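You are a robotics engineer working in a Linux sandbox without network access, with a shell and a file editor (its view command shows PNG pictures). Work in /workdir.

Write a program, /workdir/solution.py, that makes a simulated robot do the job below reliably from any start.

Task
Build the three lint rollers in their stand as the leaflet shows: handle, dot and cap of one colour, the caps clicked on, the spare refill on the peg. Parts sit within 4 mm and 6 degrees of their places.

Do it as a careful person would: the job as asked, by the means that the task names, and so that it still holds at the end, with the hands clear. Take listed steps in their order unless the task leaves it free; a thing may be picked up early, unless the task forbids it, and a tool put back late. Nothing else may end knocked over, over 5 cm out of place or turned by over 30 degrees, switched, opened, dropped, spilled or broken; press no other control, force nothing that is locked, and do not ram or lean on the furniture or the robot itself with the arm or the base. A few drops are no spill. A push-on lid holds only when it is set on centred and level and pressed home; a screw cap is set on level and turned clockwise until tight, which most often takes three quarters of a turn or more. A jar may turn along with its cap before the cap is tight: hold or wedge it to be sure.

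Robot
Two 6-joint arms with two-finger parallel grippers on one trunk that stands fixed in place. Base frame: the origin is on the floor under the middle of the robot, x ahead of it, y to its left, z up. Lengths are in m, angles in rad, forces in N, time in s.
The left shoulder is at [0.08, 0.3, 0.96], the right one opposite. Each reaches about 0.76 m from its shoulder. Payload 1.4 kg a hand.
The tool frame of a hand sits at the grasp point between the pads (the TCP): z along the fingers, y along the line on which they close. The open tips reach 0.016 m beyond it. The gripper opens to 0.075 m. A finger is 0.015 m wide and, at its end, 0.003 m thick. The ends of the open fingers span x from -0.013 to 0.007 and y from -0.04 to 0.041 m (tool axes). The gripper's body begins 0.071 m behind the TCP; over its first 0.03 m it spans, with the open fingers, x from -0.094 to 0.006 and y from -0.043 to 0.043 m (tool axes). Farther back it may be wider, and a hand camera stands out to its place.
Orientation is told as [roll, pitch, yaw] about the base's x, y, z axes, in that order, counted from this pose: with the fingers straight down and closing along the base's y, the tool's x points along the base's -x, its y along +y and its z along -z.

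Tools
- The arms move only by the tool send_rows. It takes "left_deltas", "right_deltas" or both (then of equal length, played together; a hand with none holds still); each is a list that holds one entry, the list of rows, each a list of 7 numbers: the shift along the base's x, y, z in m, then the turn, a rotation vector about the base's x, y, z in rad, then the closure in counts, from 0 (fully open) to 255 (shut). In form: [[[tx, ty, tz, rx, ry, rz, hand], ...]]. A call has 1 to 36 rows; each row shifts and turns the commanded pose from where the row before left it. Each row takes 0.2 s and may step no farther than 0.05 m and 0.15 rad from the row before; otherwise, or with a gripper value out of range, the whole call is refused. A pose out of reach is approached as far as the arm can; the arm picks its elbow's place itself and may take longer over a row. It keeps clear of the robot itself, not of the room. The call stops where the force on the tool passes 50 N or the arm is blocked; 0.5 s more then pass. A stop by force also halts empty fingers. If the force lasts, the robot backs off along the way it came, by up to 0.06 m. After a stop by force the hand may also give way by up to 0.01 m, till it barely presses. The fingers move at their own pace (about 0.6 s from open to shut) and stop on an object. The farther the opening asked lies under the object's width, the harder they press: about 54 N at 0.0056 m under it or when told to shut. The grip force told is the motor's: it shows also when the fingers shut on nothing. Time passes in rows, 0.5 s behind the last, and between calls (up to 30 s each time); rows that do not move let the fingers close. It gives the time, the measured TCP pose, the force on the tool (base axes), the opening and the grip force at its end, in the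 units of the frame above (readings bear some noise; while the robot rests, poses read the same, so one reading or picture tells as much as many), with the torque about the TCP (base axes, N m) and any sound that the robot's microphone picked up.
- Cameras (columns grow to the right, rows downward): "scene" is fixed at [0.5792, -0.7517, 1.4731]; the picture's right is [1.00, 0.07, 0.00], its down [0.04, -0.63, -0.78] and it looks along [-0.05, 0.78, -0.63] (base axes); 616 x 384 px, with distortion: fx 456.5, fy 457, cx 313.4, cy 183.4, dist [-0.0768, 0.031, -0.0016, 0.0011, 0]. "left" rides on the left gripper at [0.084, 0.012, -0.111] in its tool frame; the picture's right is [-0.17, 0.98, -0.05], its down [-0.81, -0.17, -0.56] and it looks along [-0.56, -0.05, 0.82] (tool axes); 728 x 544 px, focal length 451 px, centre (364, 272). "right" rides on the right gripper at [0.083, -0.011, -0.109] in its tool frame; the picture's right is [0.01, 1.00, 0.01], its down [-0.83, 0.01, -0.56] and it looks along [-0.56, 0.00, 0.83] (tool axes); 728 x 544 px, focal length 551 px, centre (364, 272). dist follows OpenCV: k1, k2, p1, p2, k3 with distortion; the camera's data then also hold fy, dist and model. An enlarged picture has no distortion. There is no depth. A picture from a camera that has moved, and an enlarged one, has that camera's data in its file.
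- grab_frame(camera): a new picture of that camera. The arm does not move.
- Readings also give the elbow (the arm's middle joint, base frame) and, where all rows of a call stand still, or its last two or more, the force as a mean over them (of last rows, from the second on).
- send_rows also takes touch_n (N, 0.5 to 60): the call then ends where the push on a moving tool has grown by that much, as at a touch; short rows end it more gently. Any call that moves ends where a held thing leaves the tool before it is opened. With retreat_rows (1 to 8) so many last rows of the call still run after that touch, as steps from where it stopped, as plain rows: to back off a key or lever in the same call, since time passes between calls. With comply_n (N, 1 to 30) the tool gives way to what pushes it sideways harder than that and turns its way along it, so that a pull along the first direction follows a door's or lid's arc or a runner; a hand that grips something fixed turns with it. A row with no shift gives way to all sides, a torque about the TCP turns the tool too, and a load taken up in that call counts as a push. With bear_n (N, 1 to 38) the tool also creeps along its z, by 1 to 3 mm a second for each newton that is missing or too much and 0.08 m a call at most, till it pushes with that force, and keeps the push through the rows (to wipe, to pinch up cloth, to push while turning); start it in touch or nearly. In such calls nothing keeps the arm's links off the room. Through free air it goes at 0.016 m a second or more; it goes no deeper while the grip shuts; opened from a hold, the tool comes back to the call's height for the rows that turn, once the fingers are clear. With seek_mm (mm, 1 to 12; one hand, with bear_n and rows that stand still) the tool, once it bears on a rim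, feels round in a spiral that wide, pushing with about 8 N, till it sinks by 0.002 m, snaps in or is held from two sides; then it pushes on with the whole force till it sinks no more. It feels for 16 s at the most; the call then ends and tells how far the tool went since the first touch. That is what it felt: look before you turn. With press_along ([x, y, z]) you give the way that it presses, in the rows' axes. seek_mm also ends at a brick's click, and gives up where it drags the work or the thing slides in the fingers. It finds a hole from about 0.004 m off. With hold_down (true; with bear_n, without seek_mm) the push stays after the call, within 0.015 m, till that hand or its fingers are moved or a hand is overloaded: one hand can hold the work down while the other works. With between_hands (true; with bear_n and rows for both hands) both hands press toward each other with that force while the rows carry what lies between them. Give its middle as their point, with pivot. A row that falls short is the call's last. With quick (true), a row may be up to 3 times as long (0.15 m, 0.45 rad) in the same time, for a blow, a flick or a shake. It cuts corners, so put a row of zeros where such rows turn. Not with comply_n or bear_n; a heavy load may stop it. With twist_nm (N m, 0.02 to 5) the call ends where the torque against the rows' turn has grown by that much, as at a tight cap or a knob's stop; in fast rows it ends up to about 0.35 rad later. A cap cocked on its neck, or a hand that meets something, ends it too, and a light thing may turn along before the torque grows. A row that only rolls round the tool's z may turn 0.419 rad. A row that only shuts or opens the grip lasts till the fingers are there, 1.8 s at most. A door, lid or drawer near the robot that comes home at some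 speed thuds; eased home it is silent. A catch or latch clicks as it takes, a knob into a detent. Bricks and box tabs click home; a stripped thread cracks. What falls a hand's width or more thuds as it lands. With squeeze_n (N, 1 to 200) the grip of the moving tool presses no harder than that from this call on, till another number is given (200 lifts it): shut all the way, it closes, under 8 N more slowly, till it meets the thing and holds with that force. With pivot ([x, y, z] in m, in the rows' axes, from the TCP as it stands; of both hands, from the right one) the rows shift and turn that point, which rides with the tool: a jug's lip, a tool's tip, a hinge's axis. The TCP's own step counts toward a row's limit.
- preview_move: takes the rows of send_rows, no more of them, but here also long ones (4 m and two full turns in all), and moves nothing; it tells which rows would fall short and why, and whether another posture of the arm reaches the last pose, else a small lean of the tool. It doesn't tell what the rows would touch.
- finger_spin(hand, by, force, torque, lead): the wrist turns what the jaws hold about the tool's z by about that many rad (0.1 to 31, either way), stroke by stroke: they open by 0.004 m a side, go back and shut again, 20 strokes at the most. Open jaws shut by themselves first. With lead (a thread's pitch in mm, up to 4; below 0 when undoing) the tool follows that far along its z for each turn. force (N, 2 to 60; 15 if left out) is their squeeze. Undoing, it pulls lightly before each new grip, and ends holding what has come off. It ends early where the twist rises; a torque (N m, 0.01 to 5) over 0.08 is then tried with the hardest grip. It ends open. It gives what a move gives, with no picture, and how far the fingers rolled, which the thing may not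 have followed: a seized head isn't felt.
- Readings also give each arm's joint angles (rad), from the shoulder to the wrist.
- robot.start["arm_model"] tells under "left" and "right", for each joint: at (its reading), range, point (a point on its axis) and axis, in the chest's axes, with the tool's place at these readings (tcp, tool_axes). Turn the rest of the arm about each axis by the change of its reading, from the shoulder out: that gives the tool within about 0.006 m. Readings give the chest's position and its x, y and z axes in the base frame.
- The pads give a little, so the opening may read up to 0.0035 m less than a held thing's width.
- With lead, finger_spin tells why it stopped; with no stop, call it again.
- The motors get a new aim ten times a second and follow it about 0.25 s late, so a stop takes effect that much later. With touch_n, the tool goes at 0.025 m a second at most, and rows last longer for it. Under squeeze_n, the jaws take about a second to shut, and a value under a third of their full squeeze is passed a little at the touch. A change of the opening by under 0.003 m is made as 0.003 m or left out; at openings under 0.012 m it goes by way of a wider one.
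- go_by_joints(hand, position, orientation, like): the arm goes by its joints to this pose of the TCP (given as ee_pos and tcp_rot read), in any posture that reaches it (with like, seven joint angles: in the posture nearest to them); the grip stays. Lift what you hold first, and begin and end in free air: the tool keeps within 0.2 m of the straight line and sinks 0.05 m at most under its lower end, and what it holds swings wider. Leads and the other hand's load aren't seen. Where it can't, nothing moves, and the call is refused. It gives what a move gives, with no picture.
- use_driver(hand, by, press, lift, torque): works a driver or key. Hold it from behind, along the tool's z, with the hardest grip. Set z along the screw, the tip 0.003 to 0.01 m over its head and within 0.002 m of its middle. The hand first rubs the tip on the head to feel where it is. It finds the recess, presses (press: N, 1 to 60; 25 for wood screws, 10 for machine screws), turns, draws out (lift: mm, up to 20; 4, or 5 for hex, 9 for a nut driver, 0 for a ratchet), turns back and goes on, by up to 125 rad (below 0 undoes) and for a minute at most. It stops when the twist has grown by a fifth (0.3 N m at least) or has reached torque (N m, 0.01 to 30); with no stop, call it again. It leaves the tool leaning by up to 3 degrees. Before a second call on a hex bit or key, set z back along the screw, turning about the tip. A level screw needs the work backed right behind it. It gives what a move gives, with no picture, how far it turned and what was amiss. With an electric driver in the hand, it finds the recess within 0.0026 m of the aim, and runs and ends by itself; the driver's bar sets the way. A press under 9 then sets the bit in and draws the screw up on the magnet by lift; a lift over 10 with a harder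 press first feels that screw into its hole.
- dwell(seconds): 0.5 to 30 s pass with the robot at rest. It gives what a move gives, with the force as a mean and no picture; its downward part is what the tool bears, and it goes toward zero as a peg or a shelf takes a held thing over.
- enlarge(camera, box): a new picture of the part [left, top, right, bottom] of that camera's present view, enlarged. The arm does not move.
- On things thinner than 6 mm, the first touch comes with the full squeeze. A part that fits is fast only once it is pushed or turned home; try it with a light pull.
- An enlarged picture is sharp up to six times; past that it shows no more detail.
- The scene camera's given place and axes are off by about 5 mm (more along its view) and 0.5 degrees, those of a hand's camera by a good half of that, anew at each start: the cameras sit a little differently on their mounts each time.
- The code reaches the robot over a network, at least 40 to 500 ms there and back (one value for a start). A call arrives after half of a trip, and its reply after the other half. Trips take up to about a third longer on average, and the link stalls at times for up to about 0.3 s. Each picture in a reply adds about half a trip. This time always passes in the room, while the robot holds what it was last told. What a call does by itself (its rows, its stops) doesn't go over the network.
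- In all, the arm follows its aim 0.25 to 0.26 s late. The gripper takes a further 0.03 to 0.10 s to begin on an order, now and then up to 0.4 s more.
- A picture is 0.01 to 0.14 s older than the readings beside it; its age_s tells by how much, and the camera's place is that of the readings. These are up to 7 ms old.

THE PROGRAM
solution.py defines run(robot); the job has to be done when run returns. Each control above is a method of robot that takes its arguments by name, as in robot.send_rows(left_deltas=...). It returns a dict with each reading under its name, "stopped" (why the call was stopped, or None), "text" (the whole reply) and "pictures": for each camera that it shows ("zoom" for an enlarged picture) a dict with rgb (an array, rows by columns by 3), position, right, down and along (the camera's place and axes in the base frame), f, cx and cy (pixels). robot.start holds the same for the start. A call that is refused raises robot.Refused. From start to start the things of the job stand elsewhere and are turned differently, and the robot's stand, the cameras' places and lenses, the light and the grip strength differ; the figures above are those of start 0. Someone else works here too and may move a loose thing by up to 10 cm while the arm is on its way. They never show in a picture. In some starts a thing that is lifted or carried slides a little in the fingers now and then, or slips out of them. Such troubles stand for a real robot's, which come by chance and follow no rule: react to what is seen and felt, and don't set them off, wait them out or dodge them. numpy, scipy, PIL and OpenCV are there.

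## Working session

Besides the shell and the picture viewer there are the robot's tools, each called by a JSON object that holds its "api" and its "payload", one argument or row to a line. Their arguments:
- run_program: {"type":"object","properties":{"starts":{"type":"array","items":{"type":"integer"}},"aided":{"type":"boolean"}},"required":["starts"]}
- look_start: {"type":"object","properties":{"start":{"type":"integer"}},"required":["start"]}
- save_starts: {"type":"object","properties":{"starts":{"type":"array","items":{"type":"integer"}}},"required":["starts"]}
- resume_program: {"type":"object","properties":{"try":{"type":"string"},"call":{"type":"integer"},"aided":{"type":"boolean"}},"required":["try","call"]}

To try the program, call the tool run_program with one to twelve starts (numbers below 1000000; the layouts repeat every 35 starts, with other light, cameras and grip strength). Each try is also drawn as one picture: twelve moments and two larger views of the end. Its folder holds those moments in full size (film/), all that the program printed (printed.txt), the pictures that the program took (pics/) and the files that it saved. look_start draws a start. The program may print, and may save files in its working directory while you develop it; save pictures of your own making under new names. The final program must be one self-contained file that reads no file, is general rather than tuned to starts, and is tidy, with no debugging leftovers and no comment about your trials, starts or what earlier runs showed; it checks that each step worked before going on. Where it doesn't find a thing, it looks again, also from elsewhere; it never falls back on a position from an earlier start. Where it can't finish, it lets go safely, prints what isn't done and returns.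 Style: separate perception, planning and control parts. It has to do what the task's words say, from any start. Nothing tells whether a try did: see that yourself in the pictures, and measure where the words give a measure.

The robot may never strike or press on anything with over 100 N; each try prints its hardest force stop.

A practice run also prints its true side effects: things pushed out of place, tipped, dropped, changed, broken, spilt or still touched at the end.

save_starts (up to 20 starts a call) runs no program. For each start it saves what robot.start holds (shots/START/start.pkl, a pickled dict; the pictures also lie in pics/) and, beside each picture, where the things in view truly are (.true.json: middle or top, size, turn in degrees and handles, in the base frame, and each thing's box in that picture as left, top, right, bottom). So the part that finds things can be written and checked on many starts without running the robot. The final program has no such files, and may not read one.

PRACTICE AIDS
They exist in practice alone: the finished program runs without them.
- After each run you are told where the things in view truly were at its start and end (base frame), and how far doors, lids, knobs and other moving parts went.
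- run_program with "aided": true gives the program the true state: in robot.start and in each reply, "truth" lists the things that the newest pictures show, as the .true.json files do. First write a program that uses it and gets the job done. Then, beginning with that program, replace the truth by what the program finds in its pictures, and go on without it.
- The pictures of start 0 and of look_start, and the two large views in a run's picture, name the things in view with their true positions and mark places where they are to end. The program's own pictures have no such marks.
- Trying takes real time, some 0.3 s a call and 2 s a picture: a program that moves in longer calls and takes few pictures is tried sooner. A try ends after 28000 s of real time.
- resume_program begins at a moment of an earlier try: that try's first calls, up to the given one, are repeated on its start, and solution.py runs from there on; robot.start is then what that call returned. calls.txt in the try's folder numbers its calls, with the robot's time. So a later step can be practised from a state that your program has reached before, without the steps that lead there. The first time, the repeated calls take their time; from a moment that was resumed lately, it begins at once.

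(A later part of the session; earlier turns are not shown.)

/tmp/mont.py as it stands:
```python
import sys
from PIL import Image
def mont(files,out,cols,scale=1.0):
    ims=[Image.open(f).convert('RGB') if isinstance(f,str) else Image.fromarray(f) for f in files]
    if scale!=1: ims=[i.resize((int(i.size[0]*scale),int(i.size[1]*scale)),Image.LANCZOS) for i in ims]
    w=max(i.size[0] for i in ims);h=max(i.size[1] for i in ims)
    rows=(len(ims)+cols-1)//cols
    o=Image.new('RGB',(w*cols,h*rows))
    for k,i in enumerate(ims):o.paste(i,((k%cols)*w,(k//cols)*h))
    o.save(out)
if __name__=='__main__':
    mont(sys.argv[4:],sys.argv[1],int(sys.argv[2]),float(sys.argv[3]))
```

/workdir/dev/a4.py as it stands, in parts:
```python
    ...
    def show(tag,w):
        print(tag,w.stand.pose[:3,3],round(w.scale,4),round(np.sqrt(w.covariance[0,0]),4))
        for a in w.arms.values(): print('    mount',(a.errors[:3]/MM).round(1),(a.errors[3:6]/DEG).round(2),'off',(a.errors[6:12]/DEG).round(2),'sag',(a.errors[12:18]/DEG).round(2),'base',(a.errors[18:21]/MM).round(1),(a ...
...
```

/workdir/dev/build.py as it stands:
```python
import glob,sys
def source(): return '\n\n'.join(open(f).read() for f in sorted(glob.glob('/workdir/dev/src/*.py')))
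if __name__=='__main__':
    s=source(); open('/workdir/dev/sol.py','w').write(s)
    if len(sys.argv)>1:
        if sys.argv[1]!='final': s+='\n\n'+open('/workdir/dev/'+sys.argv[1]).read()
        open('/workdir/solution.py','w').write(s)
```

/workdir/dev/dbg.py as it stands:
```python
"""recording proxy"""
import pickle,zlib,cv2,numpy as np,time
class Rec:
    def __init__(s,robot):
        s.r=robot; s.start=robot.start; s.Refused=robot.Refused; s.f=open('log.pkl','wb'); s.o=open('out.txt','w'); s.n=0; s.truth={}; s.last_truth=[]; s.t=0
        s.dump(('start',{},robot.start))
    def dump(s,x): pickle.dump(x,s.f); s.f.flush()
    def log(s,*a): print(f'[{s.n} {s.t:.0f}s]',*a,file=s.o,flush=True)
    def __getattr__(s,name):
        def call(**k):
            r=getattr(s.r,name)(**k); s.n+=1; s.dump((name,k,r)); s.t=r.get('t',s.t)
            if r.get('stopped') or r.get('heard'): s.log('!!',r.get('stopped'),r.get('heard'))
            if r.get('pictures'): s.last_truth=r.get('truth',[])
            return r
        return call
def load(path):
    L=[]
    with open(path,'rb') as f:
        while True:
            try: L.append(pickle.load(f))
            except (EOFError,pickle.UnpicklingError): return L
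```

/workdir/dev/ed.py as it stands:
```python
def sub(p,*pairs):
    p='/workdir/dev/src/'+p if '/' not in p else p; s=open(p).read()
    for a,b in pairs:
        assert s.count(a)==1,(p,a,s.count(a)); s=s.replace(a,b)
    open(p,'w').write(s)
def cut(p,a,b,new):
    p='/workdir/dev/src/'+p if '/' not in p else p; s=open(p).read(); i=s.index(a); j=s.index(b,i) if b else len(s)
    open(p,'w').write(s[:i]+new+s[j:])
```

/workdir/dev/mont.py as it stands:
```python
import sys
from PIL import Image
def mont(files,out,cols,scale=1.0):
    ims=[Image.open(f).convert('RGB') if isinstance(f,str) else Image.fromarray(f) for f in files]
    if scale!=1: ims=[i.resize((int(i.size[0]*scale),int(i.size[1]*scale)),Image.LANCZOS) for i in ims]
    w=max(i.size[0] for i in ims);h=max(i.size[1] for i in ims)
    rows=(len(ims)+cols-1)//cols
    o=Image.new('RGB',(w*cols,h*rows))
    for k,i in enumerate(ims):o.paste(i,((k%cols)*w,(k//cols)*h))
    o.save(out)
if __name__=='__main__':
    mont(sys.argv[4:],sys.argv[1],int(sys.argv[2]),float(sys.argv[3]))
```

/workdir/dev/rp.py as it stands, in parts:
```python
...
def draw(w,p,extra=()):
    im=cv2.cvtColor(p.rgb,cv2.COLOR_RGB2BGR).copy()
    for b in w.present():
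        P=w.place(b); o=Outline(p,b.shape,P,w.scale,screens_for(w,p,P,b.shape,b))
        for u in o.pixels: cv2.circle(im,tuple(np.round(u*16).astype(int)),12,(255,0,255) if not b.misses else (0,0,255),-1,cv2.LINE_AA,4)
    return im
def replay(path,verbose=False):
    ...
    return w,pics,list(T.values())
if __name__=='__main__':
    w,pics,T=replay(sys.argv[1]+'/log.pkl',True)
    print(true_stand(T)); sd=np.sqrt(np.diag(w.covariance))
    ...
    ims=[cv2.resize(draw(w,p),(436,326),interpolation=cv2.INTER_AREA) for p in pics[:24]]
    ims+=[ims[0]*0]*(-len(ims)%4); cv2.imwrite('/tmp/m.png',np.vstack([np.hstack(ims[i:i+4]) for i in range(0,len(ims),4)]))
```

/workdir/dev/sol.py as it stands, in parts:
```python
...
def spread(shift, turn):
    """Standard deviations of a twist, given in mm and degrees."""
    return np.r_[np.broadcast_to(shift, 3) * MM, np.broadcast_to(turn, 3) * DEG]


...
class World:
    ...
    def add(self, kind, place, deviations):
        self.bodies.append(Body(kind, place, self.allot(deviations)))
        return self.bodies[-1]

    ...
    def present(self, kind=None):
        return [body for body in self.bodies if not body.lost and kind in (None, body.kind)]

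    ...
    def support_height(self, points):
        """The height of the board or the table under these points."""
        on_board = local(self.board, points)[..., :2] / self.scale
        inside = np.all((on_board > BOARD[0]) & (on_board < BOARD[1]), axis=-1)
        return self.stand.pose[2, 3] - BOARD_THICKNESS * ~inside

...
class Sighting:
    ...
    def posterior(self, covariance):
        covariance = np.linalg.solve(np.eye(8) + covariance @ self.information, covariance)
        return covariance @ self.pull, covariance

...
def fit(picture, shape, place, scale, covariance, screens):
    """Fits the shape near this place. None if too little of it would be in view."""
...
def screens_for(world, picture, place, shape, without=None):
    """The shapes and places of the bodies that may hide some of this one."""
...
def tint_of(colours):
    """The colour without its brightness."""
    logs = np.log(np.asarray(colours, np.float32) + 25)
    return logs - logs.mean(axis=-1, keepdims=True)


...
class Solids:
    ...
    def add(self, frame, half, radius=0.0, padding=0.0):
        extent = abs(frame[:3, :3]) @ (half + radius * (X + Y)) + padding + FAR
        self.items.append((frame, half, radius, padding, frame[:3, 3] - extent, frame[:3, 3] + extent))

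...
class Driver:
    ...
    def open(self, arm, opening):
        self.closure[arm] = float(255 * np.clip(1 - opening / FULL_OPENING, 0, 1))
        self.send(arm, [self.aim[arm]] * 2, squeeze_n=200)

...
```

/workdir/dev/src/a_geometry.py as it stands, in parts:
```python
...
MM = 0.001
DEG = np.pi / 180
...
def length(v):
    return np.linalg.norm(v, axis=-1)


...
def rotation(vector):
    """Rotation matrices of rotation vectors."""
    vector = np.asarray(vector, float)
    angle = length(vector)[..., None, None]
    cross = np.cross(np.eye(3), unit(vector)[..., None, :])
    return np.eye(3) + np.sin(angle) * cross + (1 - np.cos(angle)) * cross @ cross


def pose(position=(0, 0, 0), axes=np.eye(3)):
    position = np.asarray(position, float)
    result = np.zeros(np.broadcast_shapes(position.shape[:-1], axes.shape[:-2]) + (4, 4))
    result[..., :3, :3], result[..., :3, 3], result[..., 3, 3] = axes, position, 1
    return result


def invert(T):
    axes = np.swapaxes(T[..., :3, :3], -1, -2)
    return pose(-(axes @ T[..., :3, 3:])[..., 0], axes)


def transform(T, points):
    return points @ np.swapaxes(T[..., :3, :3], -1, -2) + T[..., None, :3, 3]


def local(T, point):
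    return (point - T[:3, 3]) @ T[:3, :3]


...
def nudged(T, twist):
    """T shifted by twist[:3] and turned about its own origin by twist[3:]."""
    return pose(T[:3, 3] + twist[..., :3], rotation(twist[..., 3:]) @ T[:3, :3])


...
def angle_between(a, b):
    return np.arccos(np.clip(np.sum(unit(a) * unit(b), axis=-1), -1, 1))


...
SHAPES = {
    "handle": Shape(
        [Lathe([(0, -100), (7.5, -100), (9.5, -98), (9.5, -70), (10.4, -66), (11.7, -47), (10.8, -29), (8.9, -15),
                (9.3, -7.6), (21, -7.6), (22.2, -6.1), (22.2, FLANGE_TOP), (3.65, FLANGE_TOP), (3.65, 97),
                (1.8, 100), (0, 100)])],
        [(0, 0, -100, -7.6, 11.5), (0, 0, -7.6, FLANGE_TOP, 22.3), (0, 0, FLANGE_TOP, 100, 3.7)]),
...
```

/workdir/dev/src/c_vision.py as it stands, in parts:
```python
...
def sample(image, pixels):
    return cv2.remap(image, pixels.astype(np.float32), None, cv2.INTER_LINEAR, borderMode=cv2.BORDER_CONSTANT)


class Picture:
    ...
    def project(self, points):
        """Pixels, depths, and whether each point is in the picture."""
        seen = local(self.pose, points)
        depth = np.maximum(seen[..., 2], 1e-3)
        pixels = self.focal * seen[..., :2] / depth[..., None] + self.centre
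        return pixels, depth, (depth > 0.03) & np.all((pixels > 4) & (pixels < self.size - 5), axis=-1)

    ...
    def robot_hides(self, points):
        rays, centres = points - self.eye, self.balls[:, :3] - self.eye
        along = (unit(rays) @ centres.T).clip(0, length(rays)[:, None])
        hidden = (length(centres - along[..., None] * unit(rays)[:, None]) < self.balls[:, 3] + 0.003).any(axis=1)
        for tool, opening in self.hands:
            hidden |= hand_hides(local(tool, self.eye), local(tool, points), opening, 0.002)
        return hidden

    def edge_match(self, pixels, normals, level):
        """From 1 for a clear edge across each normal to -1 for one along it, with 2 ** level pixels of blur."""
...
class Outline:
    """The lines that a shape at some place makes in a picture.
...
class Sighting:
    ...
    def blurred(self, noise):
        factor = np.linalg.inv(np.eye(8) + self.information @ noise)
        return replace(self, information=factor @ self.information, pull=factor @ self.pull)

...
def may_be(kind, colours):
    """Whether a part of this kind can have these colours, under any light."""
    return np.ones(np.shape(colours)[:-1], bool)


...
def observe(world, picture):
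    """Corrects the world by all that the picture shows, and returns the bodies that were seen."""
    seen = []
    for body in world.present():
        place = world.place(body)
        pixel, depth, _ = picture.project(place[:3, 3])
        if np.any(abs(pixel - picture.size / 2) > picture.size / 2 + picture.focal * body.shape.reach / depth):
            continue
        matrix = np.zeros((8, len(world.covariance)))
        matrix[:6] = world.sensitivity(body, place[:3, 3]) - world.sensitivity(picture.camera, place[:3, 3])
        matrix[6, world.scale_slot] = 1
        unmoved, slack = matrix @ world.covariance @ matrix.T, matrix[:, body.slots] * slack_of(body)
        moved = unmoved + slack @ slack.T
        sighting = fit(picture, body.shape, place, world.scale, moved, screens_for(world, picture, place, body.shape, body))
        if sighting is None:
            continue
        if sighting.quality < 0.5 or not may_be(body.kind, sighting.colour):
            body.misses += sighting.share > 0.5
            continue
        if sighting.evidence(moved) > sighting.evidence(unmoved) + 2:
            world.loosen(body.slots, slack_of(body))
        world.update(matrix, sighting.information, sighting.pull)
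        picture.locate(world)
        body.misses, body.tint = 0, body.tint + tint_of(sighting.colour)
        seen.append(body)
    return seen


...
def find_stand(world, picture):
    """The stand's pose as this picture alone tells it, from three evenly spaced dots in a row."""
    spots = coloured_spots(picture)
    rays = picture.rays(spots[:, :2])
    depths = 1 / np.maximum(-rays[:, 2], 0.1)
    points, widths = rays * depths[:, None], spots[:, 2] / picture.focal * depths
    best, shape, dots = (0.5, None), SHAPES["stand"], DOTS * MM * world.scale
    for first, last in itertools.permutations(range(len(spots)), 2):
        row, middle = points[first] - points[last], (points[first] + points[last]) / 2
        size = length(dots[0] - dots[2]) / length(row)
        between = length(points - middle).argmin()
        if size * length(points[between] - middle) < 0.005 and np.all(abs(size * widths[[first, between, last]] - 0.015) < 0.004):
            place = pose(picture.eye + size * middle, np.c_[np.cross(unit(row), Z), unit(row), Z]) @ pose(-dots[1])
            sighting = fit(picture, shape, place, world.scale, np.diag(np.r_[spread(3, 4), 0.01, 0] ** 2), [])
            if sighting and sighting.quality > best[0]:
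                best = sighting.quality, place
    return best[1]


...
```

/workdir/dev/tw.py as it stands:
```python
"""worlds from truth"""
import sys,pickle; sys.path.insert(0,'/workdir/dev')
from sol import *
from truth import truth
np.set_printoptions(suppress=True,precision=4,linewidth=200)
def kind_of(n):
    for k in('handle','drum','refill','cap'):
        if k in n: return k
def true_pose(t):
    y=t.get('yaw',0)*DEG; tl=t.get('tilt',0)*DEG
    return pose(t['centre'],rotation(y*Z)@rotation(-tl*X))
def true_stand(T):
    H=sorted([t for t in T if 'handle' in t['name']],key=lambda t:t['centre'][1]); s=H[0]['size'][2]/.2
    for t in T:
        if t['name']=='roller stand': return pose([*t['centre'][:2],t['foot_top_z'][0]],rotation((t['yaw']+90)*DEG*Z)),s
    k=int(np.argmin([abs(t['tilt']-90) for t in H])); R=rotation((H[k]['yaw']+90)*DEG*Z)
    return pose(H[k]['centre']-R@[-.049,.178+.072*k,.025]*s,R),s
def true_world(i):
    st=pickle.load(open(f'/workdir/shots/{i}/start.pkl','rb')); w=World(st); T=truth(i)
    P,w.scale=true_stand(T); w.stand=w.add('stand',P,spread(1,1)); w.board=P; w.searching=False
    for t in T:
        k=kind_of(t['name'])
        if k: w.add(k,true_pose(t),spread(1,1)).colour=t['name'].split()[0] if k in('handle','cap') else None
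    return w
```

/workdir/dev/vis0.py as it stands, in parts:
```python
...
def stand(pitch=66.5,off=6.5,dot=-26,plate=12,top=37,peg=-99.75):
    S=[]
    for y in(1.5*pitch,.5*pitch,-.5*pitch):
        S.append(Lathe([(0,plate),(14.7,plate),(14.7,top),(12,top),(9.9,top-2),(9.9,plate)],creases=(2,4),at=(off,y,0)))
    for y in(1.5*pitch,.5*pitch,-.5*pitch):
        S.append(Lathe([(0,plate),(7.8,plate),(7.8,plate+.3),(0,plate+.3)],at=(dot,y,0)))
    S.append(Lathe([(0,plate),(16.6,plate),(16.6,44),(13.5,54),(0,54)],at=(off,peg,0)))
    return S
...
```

{"api": "run_program", "payload": {
  "starts": [3,6,10,13,15,18],
  "aided": true
}}

```text
start 3: the program ran to its end; ended at 177 s after 61 calls; force stops 0; side effects: none; picture: runs/011_start3/film.png
truly, at the start (base frame, m): orange roller handle middle [0.565, 0.314, 0.768], turned -90.0 degrees; roller drum middle [0.659, -0.215, 0.791], turned -54.0 degrees; lint refill middle [0.437, -0.261, 0.791], turned -38.0 degrees; teal roller handle middle [0.565, 0.242, 0.768], turned -90.0 degrees; roller drum middle [0.544, -0.245, 0.791], turned -76.0 degrees; lint refill middle [0.615, -0.246, 0.791], turned 53.0 degrees; blue roller handle middle [0.566, 0.387, 0.768], turned -90.0 degrees; roller drum middle [0.574, -0.187, 0.791], turned 155.0 degrees; lint refill middle [0.47, -0.186, 0.791], turned -120.0 degrees; lint refill middle [0.728, -0.225, 0.791], turned 98.0 degrees; orange end cap middle [0.697, -0.023, 0.751], turned 100.0 degrees; teal end cap middle [0.494, 0.19, 0.751], turned 7.0 degrees; blue end cap middle [0.501, 0.061, 0.751], turned 180.0 degrees; roller parts board middle [0.583, 0.063, 0.753], turned -90.0 degrees; roller stand middle [0.612, 0.063, 0.77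], turned -90.0 degrees; folded blue t-shirt middle [0.623, -0.433, 0.766]
truly, at the end (base frame, m): orange roller handle middle [0.565, 0.314, 0.768], turned -90.0 degrees; roller drum middle [0.659, -0.215, 0.791], turned -54.0 degrees; lint refill middle [0.437, -0.261, 0.791], turned -38.0 degrees; teal roller handle middle [0.565, 0.242, 0.768], turned -90.0 degrees; roller drum middle [0.544, -0.245, 0.791], turned -76.0 degrees; lint refill middle [0.615, -0.246, 0.791], turned 53.0 degrees; blue roller handle middle [0.566, 0.387, 0.768], turned -90.0 degrees; roller drum middle [0.574, -0.187, 0.791], turned 155.0 degrees; lint refill middle [0.47, -0.186, 0.791], turned -120.0 degrees; lint refill middle [0.728, -0.225, 0.791], turned 98.0 degrees; orange end cap middle [0.697, -0.023, 0.751], turned 100.0 degrees; teal end cap middle [0.494, 0.19, 0.751], turned 7.0 degrees; blue end cap middle [0.501, 0.061, 0.751], turned 180.0 degrees; folded blue t-shirt middle [0.623, -0.433, 0.766]; label middle [0.598, 0.548, 0.813], turned -90.0 degrees

start 6: the program ran to its end; ended at 190 s after 63 calls; force stops 0; side effects: none; picture: runs/011_start6/film.png
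truly, at the start (base frame, m): orange roller handle middle [0.499, 0.257, 0.772], turned -94.0 degrees; roller drum middle [0.533, -0.285, 0.796], turned 106.0 degrees; lint refill middle [0.489, -0.342, 0.796], turned -38.0 degrees; teal roller handle middle [0.494, 0.183, 0.772], turned -94.0 degrees; roller drum middle [0.61, -0.263, 0.796], turned 97.0 degrees; lint refill middle [0.543, -0.21, 0.796], turned -77.0 degrees; blue roller handle middle [0.508, 0.324, 0.769], turned -100.0 degrees; roller drum middle [0.468, -0.27, 0.796], turned 49.0 degrees; lint refill middle [0.458, -0.21, 0.796], turned -160.0 degrees; lint refill middle [0.627, -0.317, 0.796], turned 104.0 degrees; orange end cap middle [0.389, -0.071, 0.754], turned 56.0 degrees; teal end cap middle [0.394, 0.044, 0.754], turned -126.0 degrees; blue end cap middle [0.445, 0.107, 0.754], turned 31.0 degrees; folded blue t-shirt middle [0.457, -0.507, 0.769]; folded blue t-shirt middle [0.451, -0.502, 0.75]; roller parts board middle [0.501, -0.003, 0.756], turned -94.0 degrees
truly, at the end (base frame, m): orange roller handle middle [0.499, 0.257, 0.772], turned -94.0 degrees; roller drum middle [0.533, -0.285, 0.796], turned 106.0 degrees; lint refill middle [0.489, -0.342, 0.796], turned -38.0 degrees; teal roller handle middle [0.494, 0.183, 0.772], turned -94.0 degrees; roller drum middle [0.61, -0.263, 0.796], turned 97.0 degrees; lint refill middle [0.543, -0.21, 0.796], turned -77.0 degrees; blue roller handle middle [0.508, 0.324, 0.769], turned -100.0 degrees; roller drum middle [0.468, -0.27, 0.796], turned 49.0 degrees; lint refill middle [0.458, -0.21, 0.796], turned -160.0 degrees; lint refill middle [0.627, -0.317, 0.796], turned 104.0 degrees; orange end cap middle [0.389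, -0.071, 0.754], turned 56.0 degrees; teal end cap middle [0.394, 0.044, 0.754], turned -126.0 degrees; blue end cap middle [0.445, 0.107, 0.754], turned 31.0 degrees; label middle [0.548, 0.48, 0.816], turned -94.0 degrees; folded blue t-shirt middle [0.457, -0.507, 0.769]; folded blue t-shirt middle [0.451, -0.502, 0.75]

start 10: the program ran to its end; ended at 180 s after 61 calls; force stops 0; side effects: none; picture: runs/011_start10/film.png
truly, at the start (base frame, m): orange roller handle middle [0.566, 0.075, 0.778], turned -94.0 degrees; roller drum middle [0.513, -0.348, 0.801], turned 113.0 degrees; lint refill middle [0.519, -0.272, 0.801], turned 44.0 degrees; teal roller handle middle [0.571, 0.146, 0.778], turned -94.0 degrees; roller drum middle [0.633, -0.282, 0.801], turned 67.0 degrees; lint refill middle [0.466, -0.427, 0.801], turned -129.0 degrees; blue roller handle middle [0.576, 0.217, 0.778], turned -94.0 degrees; roller drum middle [0.719, -0.466, 0.795], turned 78.0 degrees; lint refill middle [0.586, -0.415, 0.801], turned 53.0 degrees; lint refill middle [0.731, -0.326, 0.798], turned 79.0 degrees; orange end cap middle [0.721, -0.191, 0.76], turned -64.0 degrees; teal end cap middle [0.475, -0.104, 0.761], turned 7.0 degrees; blue end cap middle [0.477, 0.03, 0.761], turned 18.0 degrees; folded blue t-shirt middle [0.533, -0.597, 0.777]; folded blue t-shirt middle [0.527, -0.592, 0.757]; label middle [0.619, 0.38, 0.823], turned -94.0 degrees
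truly, at the end (base frame, m): orange roller handle middle [0.566, 0.075, 0.778], turned -94.0 degrees; roller drum middle [0.513, -0.348, 0.801], turned 113.0 degrees; lint refill middle [0.519, -0.272, 0.801], turned 44.0 degrees; teal roller handle middle [0.571, 0.146, 0.778], turned -94.0 degrees; roller drum middle [0.633, -0.282, 0.801], turned 67.0 degrees; lint refill middle [0.466, -0.427, 0.801], turned -129.0 degrees; blue roller handle middle [0.576, 0.217, 0.778], turned -94.0 degrees; roller drum middle [0.719, -0.466, 0.795], turned 78.0 degrees; lint refill middle [0.586, -0.415, 0.801], turned 53.0 degrees; lint refill middle [0.731, -0.326, 0.798], turned 79.0 degrees; orange end cap middle [0.721, -0.191, 0.76], turned -64.0 degrees; teal end cap middle [0.475, -0.104, 0.761], turned 7.0 degrees; blue end cap middle [0.477, 0.03, 0.761], turned 18.0 degrees; label middle [0.619, 0.38, 0.823], turned -94.0 degrees

start 13: the program ran to its end; ended at 196 s after 61 calls; force stops 0; side effects: none; picture: runs/011_start13/film.png
truly, at the start (base frame, m): orange roller handle middle [0.512, 0.21, 0.772], turned -94.0 degrees; roller drum middle [0.5, -0.379, 0.795], turned 148.0 degrees; lint refill middle [0.366, -0.27, 0.795], turned 131.0 degrees; teal roller handle middle [0.507, 0.139, 0.772], turned -94.0 degrees; roller drum middle [0.426, -0.294, 0.795], turned 30.0 degrees; lint refill middle [0.407, -0.35, 0.795], turned 17.0 degrees; blue roller handle middle [0.517, 0.282, 0.772], turned -94.0 degrees; roller drum middle [0.55, -0.257, 0.795], turned -112.0 degrees; lint refill middle [0.668, -0.266, 0.792], turned -6.0 degrees; lint refill middle [0.63, -0.328, 0.795], turned -131.0 degrees; orange end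 cap middle [0.659, -0.17, 0.754], turned 164.0 degrees; teal end cap middle [0.446, 0.055, 0.755], turned -78.0 degrees; blue end cap middle [0.427, -0.011, 0.755], turned 25.0 degrees; folded blue t-shirt middle [0.521, -0.539, 0.77]; folded blue t-shirt middle [0.513, -0.535, 0.751]; roller parts board middle [0.515, -0.039, 0.757], turned -94.0 degrees
truly, at the end (base frame, m): orange roller handle middle [0.512, 0.21, 0.772], turned -94.0 degrees; roller drum middle [0.5, -0.379, 0.795], turned 148.0 degrees; lint refill middle [0.366, -0.27, 0.795], turned 131.0 degrees; teal roller handle middle [0.507, 0.139, 0.772], turned -94.0 degrees; roller drum middle [0.426, -0.294, 0.795], turned 30.0 degrees; lint refill middle [0.407, -0.35, 0.795], turned 17.0 degrees; blue roller handle middle [0.517, 0.282, 0.772], turned -94.0 degrees; roller drum middle [0.55, -0.257, 0.795], turned -112.0 degrees; lint refill middle [0.668, -0.266, 0.792], turned -6.0 degrees; lint refill middle [0.63, -0.328, 0.795], turned -131.0 degrees; orange end cap middle [0.659, -0.17, 0.754], turned 164.0 degrees; teal end cap middle [0.446, 0.055, 0.755], turned -78.0 degrees; blue end cap middle [0.427, -0.011, 0.755], turned 25.0 degrees; label middle [0.558, 0.444, 0.817], turned -94.0 degrees; folded blue t-shirt middle [0.521, -0.539, 0.77]; label feeder middle [0.613, 0.44, 0.779], turned -94.0 degrees

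start 15: the program ran to its end; ended at 206 s after 62 calls; force stops 0; side effects: none; picture: runs/011_start15/film.png
truly, at the start (base frame, m): orange roller handle middle [0.485, 0.241, 0.765], turned -84.0 degrees; roller drum middle [0.605, -0.345, 0.789], turned -125.0 degrees; lint refill middle [0.475, -0.234, 0.789], turned 93.0 degrees; teal roller handle middle [0.492, 0.168, 0.765], turned -84.0 degrees; roller drum middle [0.732, -0.257, 0.783], turned -1.0 degrees; lint refill middle [0.531, -0.279, 0.789], turned -126.0 degrees; blue roller handle middle [0.477, 0.314, 0.765], turned -84.0 degrees; roller drum middle [0.668, -0.327, 0.789], turned 97.0 degrees; lint refill middle [0.58, -0.236, 0.789], turned 39.0 degrees; lint refill middle [0.482, -0.342, 0.789], turned -23.0 degrees; orange end cap middle [0.714, -0.147, 0.745], turned 89.0 degrees; teal end cap middle [0.448, -0.026, 0.748], turned -152.0 degrees; blue end cap middle [0.448, 0.06, 0.748], turned -96.0 degrees; roller parts board middle [0.532, -0.011, 0.75], turned -84.0 degrees; roller stand middle [0.562, -0.008, 0.767], turned -84.0 degrees; label middle [0.491, 0.473, 0.809], turned -84.0 degrees
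truly, at the end (base frame, m): orange roller handle middle [0.485, 0.241, 0.765], turned -84.0 degrees; roller drum middle [0.605, -0.345, 0.789], turned -125.0 degrees; lint refill middle [0.475, -0.234, 0.789], turned 93.0 degrees; teal roller handle middle [0.492, 0.168, 0.765], turned -84.0 degrees; roller drum middle [0.732, -0.257, 0.783], turned -1.0 degrees; lint refill middle [0.531, -0.279, 0.789], turned -126.0 degrees; blue roller handle middle [0.477, 0.314, 0.765], turned -84.0 degrees; roller drum middle [0.668, -0.327, 0.789], turned 97.0 degrees; lint refill middle [0.58, -0.236, 0.789], turned 39.0 degrees; lint refill middle [0.482, -0.342, 0.789], turned -23.0 degrees; orange end cap middle [0.714, -0.147, 0.745], turned 89.0 degrees; teal end cap middle [0.448, -0.026, 0.748], turned -152.0 degrees; blue end cap middle [0.448, 0.06, 0.748], turned -96.0 degrees; label middle [0.491, 0.473, 0.809], turned -84.0 degrees; label feeder middle [0.546, 0.478, 0.771], turned -84.0 degrees

start 18: the program ran to its end; ended at 198 s after 62 calls; force stops 0; side effects: none; picture: runs/011_start18/film.png
truly, at the start (base frame, m): orange roller handle middle [0.424, 0.219, 0.765], turned -87.0 degrees; roller drum middle [0.347, -0.24, 0.788], turned 66.0 degrees; lint refill middle [0.418, -0.336, 0.788], turned -165.0 degrees; teal roller handle middle [0.428, 0.149, 0.765], turned -87.0 degrees; roller drum middle [0.641, -0.372, 0.782], turned 56.0 degrees; lint refill middle [0.367, -0.37, 0.788], turned -29.0 degrees; blue roller handle middle [0.421, 0.29, 0.765], turned -87.0 degrees; roller drum middle [0.495, -0.332, 0.788], turned -174.0 degrees; lint refill middle [0.632, -0.218, 0.785], turned -124.0 degrees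; lint refill middle [0.446, -0.245, 0.788], turned -20.0 degrees; orange end cap middle [0.327, -0.148, 0.748], turned -162.0 degrees; teal end cap middle [0.36, 0.089, 0.748], turned -156.0 degrees; blue end cap middle [0.404, -0.022, 0.748], turned 15.0 degrees; folded blue t-shirt middle [0.512, -0.519, 0.764]; folded blue t-shirt middle [0.505, -0.514, 0.745]; roller parts board middle [0.456, -0.024, 0.75], turned -87.0 degrees
truly, at the end (base frame, m): orange roller handle middle [0.424, 0.219, 0.765], turned -87.0 degrees; roller drum middle [0.347, -0.24, 0.788], turned 66.0 degrees; lint refill middle [0.418, -0.336, 0.788], turned -165.0 degrees; teal roller handle middle [0.428, 0.149, 0.765], turned -87.0 degrees; roller drum middle [0.641, -0.372, 0.782], turned 56.0 degrees; lint refill middle [0.367, -0.37, 0.788], turned -29.0 degrees; blue roller handle middle [0.421, 0.29, 0.765], turned -87.0 degrees; roller drum middle [0.495, -0.332, 0.788], turned -174.0 degrees; lint refill middle [0.632, -0.218, 0.785], turned -124.0 degrees; lint refill middle [0.446, -0.245, 0.788], turned -20.0 degrees; orange end cap middle [0.327, -0.148, 0.748], turned -162.0 degrees; teal end cap middle [0.36, 0.089, 0.748], turned -156.0 degrees; blue end cap middle [0.404, -0.022, 0.748], turned 15.0 degrees; label middle [0.443, 0.461, 0.811], turned -87.0 degrees; label feeder middle [0.498, 0.463, 0.773], turned -87.0 degrees; folded blue t-shirt middle [0.512, -0.519, 0.764]
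```

```bash
cd /workdir/dev && cat > a5.py <<'EOF'
from rp import *
import glob,json,collections
def gauge(w,T):
    P,s=true_stand(T); return w.stand.pose@invert(P)
if __name__=='__main__':
  ims=[]; R=collections.defaultdict(list)
  for d in sorted(glob.glob('../runs/01[01]_*')):
    w,pics,T=replay(d+'/log.pkl'); G=gauge(w,T); P,s=true_stand(T)
    print(d[-11:],'scale',round(w.scale,3),round(s,3),'stand err',((w.stand.pose-P)[:3,3]/MM).round(1))
    for t in T:
        k=kind_of(t['name'])
        if k: w.add(k,G@true_pose(t),spread(3,2)).name=t['name']
    pics=[p for p in pics if not p.cal]
    for p in pics:
        for b in w.present()[1:]:
            g=fit(p,b.shape,b.pose,w.scale,np.diag(np.r_[spread(3,2),0,0]**2),screens_for(w,p,b.pose,b.shape,b))
            if g and g.share>.5:
                mv=g.posterior(np.diag(np.r_[spread(3,2),0,1]**2))[0]
                t=tint_of(g.colour); R[b.name,p.camera=='scene'].append([g.quality,g.colour.mean(),length(t),np.degrees(np.arctan2((t[1]-t[2])/2**.5,t[0]*1.5**.5))%360,mv[7]])
    ims.append(cv2.resize(draw(w,pics[1]),(436,326),interpolation=cv2.INTER_AREA))
  for k,v in sorted(R.items()): print(k,len(v),' | '.join(n+' '+' '.join(f'{x:.2f}' if j in(0,2,4) else f'{x:.0f}' for x in np.percentile(np.array(v)[:,j],[0,5,50,95,100])) for j,n in enumerate(('q','lum','chroma','hue','swell'))))
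  ims+=[ims[0]*0]*(-len(ims)%4); cv2.imwrite('/tmp/m.png',np.vstack([np.hstack(ims[i:i+4]) for i in range(0,len(ims),4)]))
EOF
export OMP_NUM_THREADS=1 OPENBLAS_NUM_THREADS=1; time python3 a5.py
```

```text
/010_start0 scale 1.016 1.02 stand err [ 3.8 -0.9  1.8]
010_start17 scale 1.021 1.025 stand err [-3.9 -5.4  3.1]
/010_start2 scale 1.014 1.015 stand err [ 6.5 -2.1  2.2]
/010_start9 scale 1.036 1.04 stand err [-6.5 -2.3  4.3]
011_start10 scale 0.991 0.995 stand err [8.2 1.7 2.9]
011_start13 scale 0.993 0.995 stand err [0.3 0.9 1.5]
011_start15 scale 1.024 1.025 stand err [-5.5 -2.3  2.7]
011_start18 scale 0.978 0.98 stand err [ 4.6 -4.5  0.9]
/011_start3 scale 1.003 1.005 stand err [3.5 2.7 4.1]
/011_start6 scale 1.031 1.04 stand err [-0.9  1.   4.3]
('blue end cap', False) 55 q 0.79 0.87 0.92 0.97 1.00 | lum 45 49 67 101 115 | chroma 0.26 0.31 0.38 0.46 0.50 | hue 211 213 222 232 233 | swell -0.35 -0.22 -0.02 0.24 0.28
('blue end cap', True) 23 q 0.79 0.82 0.92 1.00 1.00 | lum 47 49 70 103 104 | chroma 0.28 0.28 0.35 0.49 0.49 | hue 215 217 220 226 226 | swell -0.13 -0.10 0.00 0.08 0.11
('blue roller handle', False) 33 q 0.94 0.96 0.99 1.00 1.00 | lum 44 55 66 100 109 | chroma 0.23 0.24 0.33 0.41 0.41 | hue 212 217 226 238 238 | swell -0.25 -0.16 -0.08 0.01 0.04
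('blue roller handle', True) 14 q 0.96 0.96 0.99 1.00 1.00 | lum 52 54 66 80 88 | chroma 0.23 0.25 0.34 0.41 0.43 | hue 216 217 221 227 228 | swell -0.05 -0.04 -0.00 0.06 0.06
('lint refill', False) 153 q 0.39 0.87 0.99 1.00 1.00 | lum 54 97 147 193 223 | chroma 0.01 0.02 0.09 0.15 0.19 | hue 0 7 33 134 357 | swell -0.37 -0.15 -0.04 0.11 0.45
('lint refill', True) 52 q 0.52 0.59 0.97 1.00 1.00 | lum 60 83 135 196 212 | chroma 0.01 0.01 0.07 0.12 0.17 | hue 0 9 50 91 300 | swell -0.60 -0.34 -0.05 0.02 0.05
('orange end cap', False) 63 q 0.29 0.50 0.94 1.00 1.00 | lum 61 63 85 123 128 | chroma 0.41 0.51 0.69 0.84 0.86 | hue 25 29 35 42 43 | swell -0.89 -0.52 0.01 0.21 0.28
('orange end cap', True) 22 q 0.39 0.45 0.92 1.00 1.00 | lum 66 69 92 114 117 | chroma 0.54 0.58 0.70 0.73 0.74 | hue 28 33 37 42 42 | swell -0.64 -0.25 0.04 0.49 0.67
('orange roller handle', False) 40 q 0.88 0.92 0.97 0.99 1.00 | lum 62 76 92 133 153 | chroma 0.54 0.62 0.73 0.82 0.85 | hue 31 31 36 39 41 | swell -0.12 -0.11 -0.01 0.19 0.57
('orange roller handle', True) 16 q 0.90 0.90 0.96 1.00 1.00 | lum 71 73 99 110 122 | chroma 0.58 0.62 0.70 0.81 0.82 | hue 30 31 37 41 43 | swell -0.21 -0.16 0.01 0.07 0.10
('roller drum', False) 130 q 0.83 0.90 0.98 1.00 1.00 | lum 27 39 56 78 102 | chroma 0.00 0.01 0.08 0.17 0.22 | hue 0 5 45 312 356 | swell -0.46 -0.21 0.01 0.15 0.26
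('roller drum', True) 45 q 0.89 0.91 0.98 1.00 1.00 | lum 33 38 59 80 88 | chroma 0.01 0.02 0.06 0.14 0.16 | hue 0 19 51 157 300 | swell -0.10 -0.05 0.03 0.08 0.11
('teal end cap', False) 61 q 0.81 0.86 0.91 0.98 1.00 | lum 38 42 80 99 111 | chroma 0.22 0.24 0.44 0.56 0.60 | hue 155 164 173 182 186 | swell -0.24 -0.18 -0.02 0.20 0.39
('teal end cap', True) 23 q 0.83 0.84 0.92 1.00 1.00 | lum 51 52 77 108 111 | chroma 0.34 0.35 0.42 0.52 0.56 | hue 163 165 171 184 186 | swell -0.07 -0.06 0.01 0.07 0.10
('teal roller handle', False) 52 q 0.91 0.94 0.97 1.00 1.00 | lum 50 60 76 119 139 | chroma 0.21 0.26 0.37 0.46 0.48 | hue 152 159 171 180 183 | swell -0.26 -0.22 -0.09 0.02 0.09
('teal roller handle', True) 21 q 0.92 0.92 0.97 1.00 1.00 | lum 54 56 72 102 103 | chroma 0.23 0.26 0.41 0.50 0.50 | hue 156 157 171 179 179 | swell -0.08 -0.07 0.00 0.10 0.16
real	0m58.432s
user	0m58.204s
sys	0m0.995s
```

View /tmp/m.png

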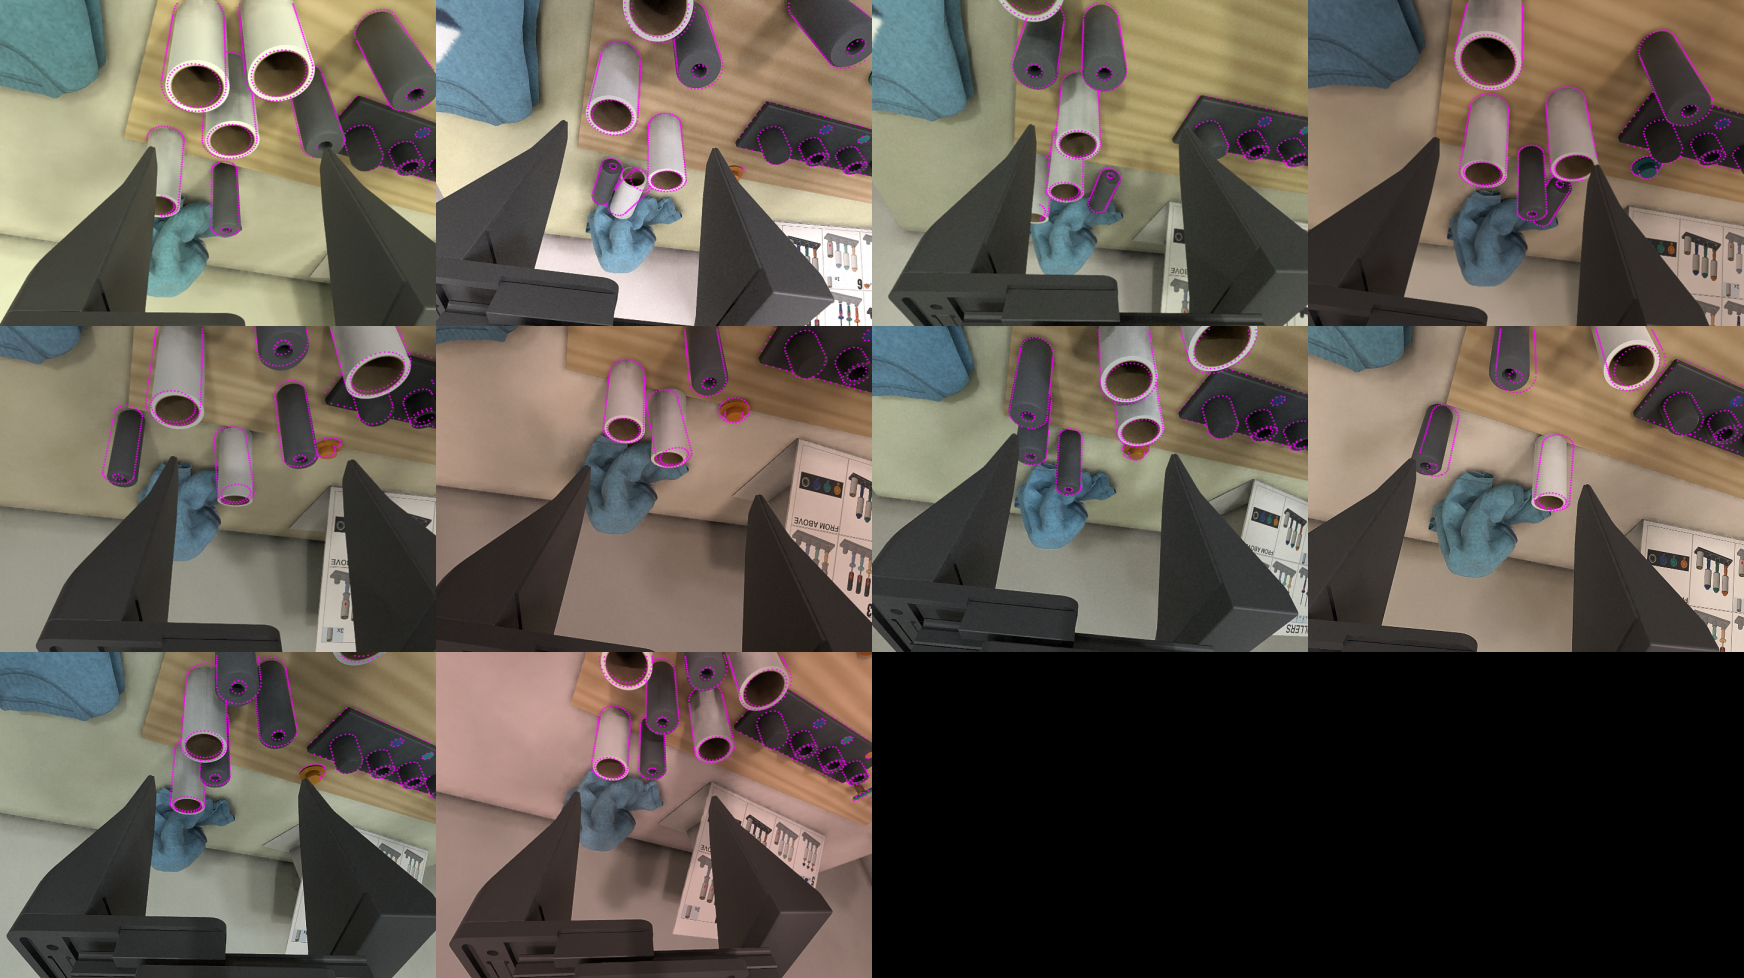

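```bash
cd /workdir/dev && python3 - <<'EOF'
from ed import *
sub('c_vision.py',
("    return np.ones(np.shape(colours)[:-1], bool)\n",
'''    strength, brightness = length(tint_of(colours)), np.mean(colours, axis=-1)
    if kind in ("handle", "cap"):
        return strength > 0.14
    return (strength < 0.32) & (brightness > 50 if kind == "refill" else brightness < 140)
'''),
("sighting.quality < 0.5 or","sighting.quality < 0.6 or"),
("best, shape, dots = (0.5, None)","best, shape, dots = (0.65, None)"))
open('src/c_vision.py','a').write('''

def resting_ways(world, kind, fallen):
    """The axes and the height of the middle with which a part rests as it was set out, or when it has fallen."""
    shape = SHAPES[kind]
    if kind == "handle":
        yaws, tilt, height = (range(0, 360, 6), 82, 22.8 * MM) if fallen else (range(-15, 16, 5), 90, 24.5 * MM)
    elif not fallen:
        yaws, tilt, height = [0], 0, shape.top
    else:
        yaws, tilt, height = ([0], 180, shape.top) if kind == "cap" else (range(0, 180, 10), 90, shape.radius)
    return [world.board[:3, :3] @ rotation(yaw * DEG * Z) @ rotation(tilt * DEG * Y) for yaw in yaws], height * world.scale


def candidates(world, pictures, kind, fallen):
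    """Places on the table where the part's outline best meets edges in all the pictures."""
    shape, (ways, height) = SHAPES[kind], resting_ways(world, kind, fallen)
    step = 0.004 if len(ways) == 1 else 0.006
    cells = np.mgrid[-0.042:0.042:step, -0.042:0.042:step, 0:1].reshape(3, -1).T
    scored = []
    for tile in np.mgrid[-0.22:0.3:0.084, -0.52:0.5:0.084, 0:1].reshape(3, -1).T:
        centres = transform(world.board, tile + cells)
        centres[:, 2] = world.support_height(centres) + height
        views, votes = [], 0
        for picture in pictures:
            pixels, _, shown = picture.project(centres)
            if shown.any():
                shown &= ~picture.robot_hides(centres)
                views.append((picture, shown))
                votes += shown * (may_be(kind, sample(picture.rgb, pixels[None])[0]) - 0.3)
        chosen = np.flatnonzero(votes > 0)
        for axes in ways if len(chosen) else ():
            total, weight = np.zeros(len(chosen)), 1.5
            for picture, shown in views:
                if shown[chosen].any():
                    outline = Outline(picture, shape, pose(centres[chosen].mean(axis=0), axes), world.scale, spacing=8)
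                    pixels, _, inside = picture.project(centres[chosen, None] + outline.levers)
                    total += shown[chosen] * (inside * picture.edge_match(pixels, outline.normals, 2)).mean(axis=1)
                    weight += shown[chosen] * inside.mean(axis=1)
            scored += [(score, centre, axes) for score, centre in zip(total / weight, centres[chosen]) if score > 0.1]
    places = []
    for _, centre, axes in sorted(scored, key=lambda entry: -entry[0])[:3000]:
        if len(places) < 16 and all(length(place[:3, 3] - centre) > 0.018 for place in places):
            places.append(pose(centre, axes))
    return places


def confirm(world, pictures, kind, place):
    """Fits a candidate to all the pictures. Gives its place and tint, or None if they do not show such a part."""
    shape, camera_doubt = SHAPES[kind], np.diag(np.r_[spread(1.2, 0.3), 0.005, 0] ** 2)
    screens = {picture: screens_for(world, picture, place, shape) for picture in pictures}
    shares = {picture: Outline(picture, shape, place, world.scale, screens[picture]).share for picture in pictures}
    covariance, votes, tints = np.diag(np.r_[spread((5, 5, 3), 6), 0, 0] ** 2), 0, []
    for picture in sorted(pictures, key=shares.get, reverse=True)[:7]:
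        sighting = fit(picture, shape, place, world.scale, covariance + camera_doubt, screens[picture])
        if sighting and sighting.quality > 0.7 and may_be(kind, sighting.colour):
            move, covariance = sighting.blurred(camera_doubt).posterior(covariance)
            place, votes = nudged(place, move[:6]), votes + sighting.share
            tints.append(tint_of(sighting.colour))
        elif sighting:
            votes -= sighting.share * (0.7 if sighting.quality < 0.55 else 0.2)
        if votes < -1.5:
            break
    return (place, np.sum(tints, axis=0)) if votes > 1.2 else None


def is_taken(world, kind, place):
    """Whether a known body is in the way of a part at this place."""
    axis = transform(place, np.outer(np.linspace(-0.7, 0.7, 9) * SHAPES[kind].top, Z))
    for body in world.present():
        points = local(world.place(body), axis)[:, None] / world.scale
        x, y, bottom, top, radius = body.shape.hull.T
        near = np.hypot(points[..., 0] - x, points[..., 1] - y) < radius + SHAPES[kind].hull[:, 4].min() / 2
        if (near & (points[..., 2] > bottom) & (points[..., 2] < top)).any():
            return True
    return False


KIT = {"refill": 4, "drum": 3, "handle": 3, "cap": 3}


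def missing_kinds(world):
    return [kind for kind, count in KIT.items() if len(world.present(kind)) < count]


def find_parts(world, pictures):
    """Adds the missing parts that the pictures show."""
    for fallen in (False, True):
        pending = [(kind, place) for kind in missing_kinds(world) for place in candidates(world, pictures, kind, fallen)]
        for kind, place in 2 * pending:  # a part may pass only when it is known what hides some of it
            if kind in missing_kinds(world) and not is_taken(world, kind, place):
                found = confirm(world, pictures, kind, place)
                if found and not is_taken(world, kind, found[0]):
                    world.add(kind, found[0], spread(1.5, 1)).tint = found[1]
''')
EOF
python3 build.py; cat > a6.py <<'EOF'
from a5 import *
for d in sys.argv[1:]:
    w,pics,T=replay(d+'/log.pkl'); G=gauge(w,T); t0=time.time(); find_parts(w,[p for p in pics if not p.cal]); E=[]
    A=[]
    for b in w.present()[1:]:
        t=min((t for t in T if kind_of(t['name'])==b.kind),key=lambda t:length((G@true_pose(t)-b.pose)[:3,3])); A.append((b,true_pose(t)))
    a=np.array([b.pose[:3,3] for b,_ in A]); c=np.array([t[:3,3] for _,t in A]); R=Rotation.align_vectors(a-a.mean(0),c-c.mean(0))[0].as_matrix()
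    e=length(a-a.mean(0)-(c-c.mean(0))@R.T)/MM
    print(d[-8:],f'{time.time()-t0:.0f}s missing',missing_kinds(w),' '.join(f"{b.kind[0]}{x:.1f}/{min(y:=angle_between(b.pose[:3,2],R@t[:3,2]),np.pi-y)/DEG:.1f}" for (b,t),x in zip(A,e)),flush=True)
EOF
export OMP_NUM_THREADS=1 OPENBLAS_NUM_THREADS=1; (python3 a6.py ../runs/010_* ../runs/011_start3 > /tmp/a.txt 2>&1 & python3 a6.py ../runs/011_start{6,1?} > /tmp/b.txt 2>&1; wait); cat /tmp/a.txt /tmp/b.txt
```

```text
0_start0 17s missing [] r0.4/0.1 r1.1/0.0 r0.8/0.1 r0.5/0.0 d0.2/0.3 d0.9/0.2 d0.6/0.2 h0.9/0.4 h0.7/0.5 h1.2/0.6 c0.4/0.2 c0.6/0.1 c0.8/0.4
_start17 46s missing [] r0.6/0.1 r0.5/0.1 r0.4/0.2 d0.7/0.3 d0.3/0.4 h1.5/0.1 h0.7/0.2 h0.9/0.3 c0.5/0.3 c0.2/0.1 c0.8/0.2 r1.3/14.1 d1.0/0.5
0_start2 35s missing [] r0.7/0.2 r0.3/0.3 r0.3/0.2 r0.9/16.5 d0.1/0.3 d0.3/0.2 h0.9/0.4 h0.3/0.2 h0.7/0.4 c0.5/0.1 c0.3/0.2 c0.4/0.4 d0.5/0.3
0_start9 34s missing [] r0.6/0.1 r0.6/0.2 r0.7/0.0 r0.8/0.1 d0.7/0.0 d0.5/0.3 h1.2/0.5 h0.8/0.5 h0.8/0.5 c0.4/0.1 c0.6/0.6 c0.3/0.1 d0.6/2.1
1_start3 15s missing [] r0.8/0.2 r0.3/0.3 r0.4/0.2 r0.5/0.1 d0.7/0.3 d0.4/0.2 d0.2/0.1 h0.8/0.4 h1.1/0.4 h0.4/0.5 c0.6/0.2 c0.6/0.1 c0.7/0.2
1_start6 18s missing [] r0.5/0.0 r1.7/0.0 r1.6/0.0 r1.5/0.1 d1.1/0.4 d1.5/0.4 d0.6/0.2 h1.4/0.2 h1.0/0.3 h1.4/0.5 c0.7/0.3 c0.9/1.1 c1.4/0.4
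_start10 17s missing [] r0.8/0.1 r1.0/0.1 r0.3/0.1 r1.3/16.0 d1.0/0.3 d0.6/0.4 d0.7/0.2 h0.3/0.2 h0.3/0.2 h0.9/0.2 c0.5/0.2 c0.3/0.5 c1.5/6.9
_start13 18s missing [] r0.4/0.1 r0.3/0.1 r0.6/0.1 r0.5/12.7 d0.2/0.1 d0.5/0.1 d0.6/0.2 h0.7/0.2 h0.9/0.2 h0.3/0.2 c0.5/0.2 c0.4/0.3 c0.2/21.5
_start15 17s missing [] r0.6/0.1 r0.4/0.2 r0.4/0.2 r0.8/0.2 d0.9/0.2 d0.6/0.2 d0.7/0.3 h0.4/0.2 h0.8/0.3 h1.1/0.3 c0.7/0.2 c0.3/0.2 c1.1/19.8
_start18 18s missing [] r0.7/0.0 r1.1/0.1 r0.7/0.2 r2.1/5.7 d1.3/0.3 d1.3/0.4 d1.0/0.2 h0.8/0.0 h0.4/0.1 h1.0/0.1 c0.3/0.2 c0.8/0.1 c1.3/1.5
```

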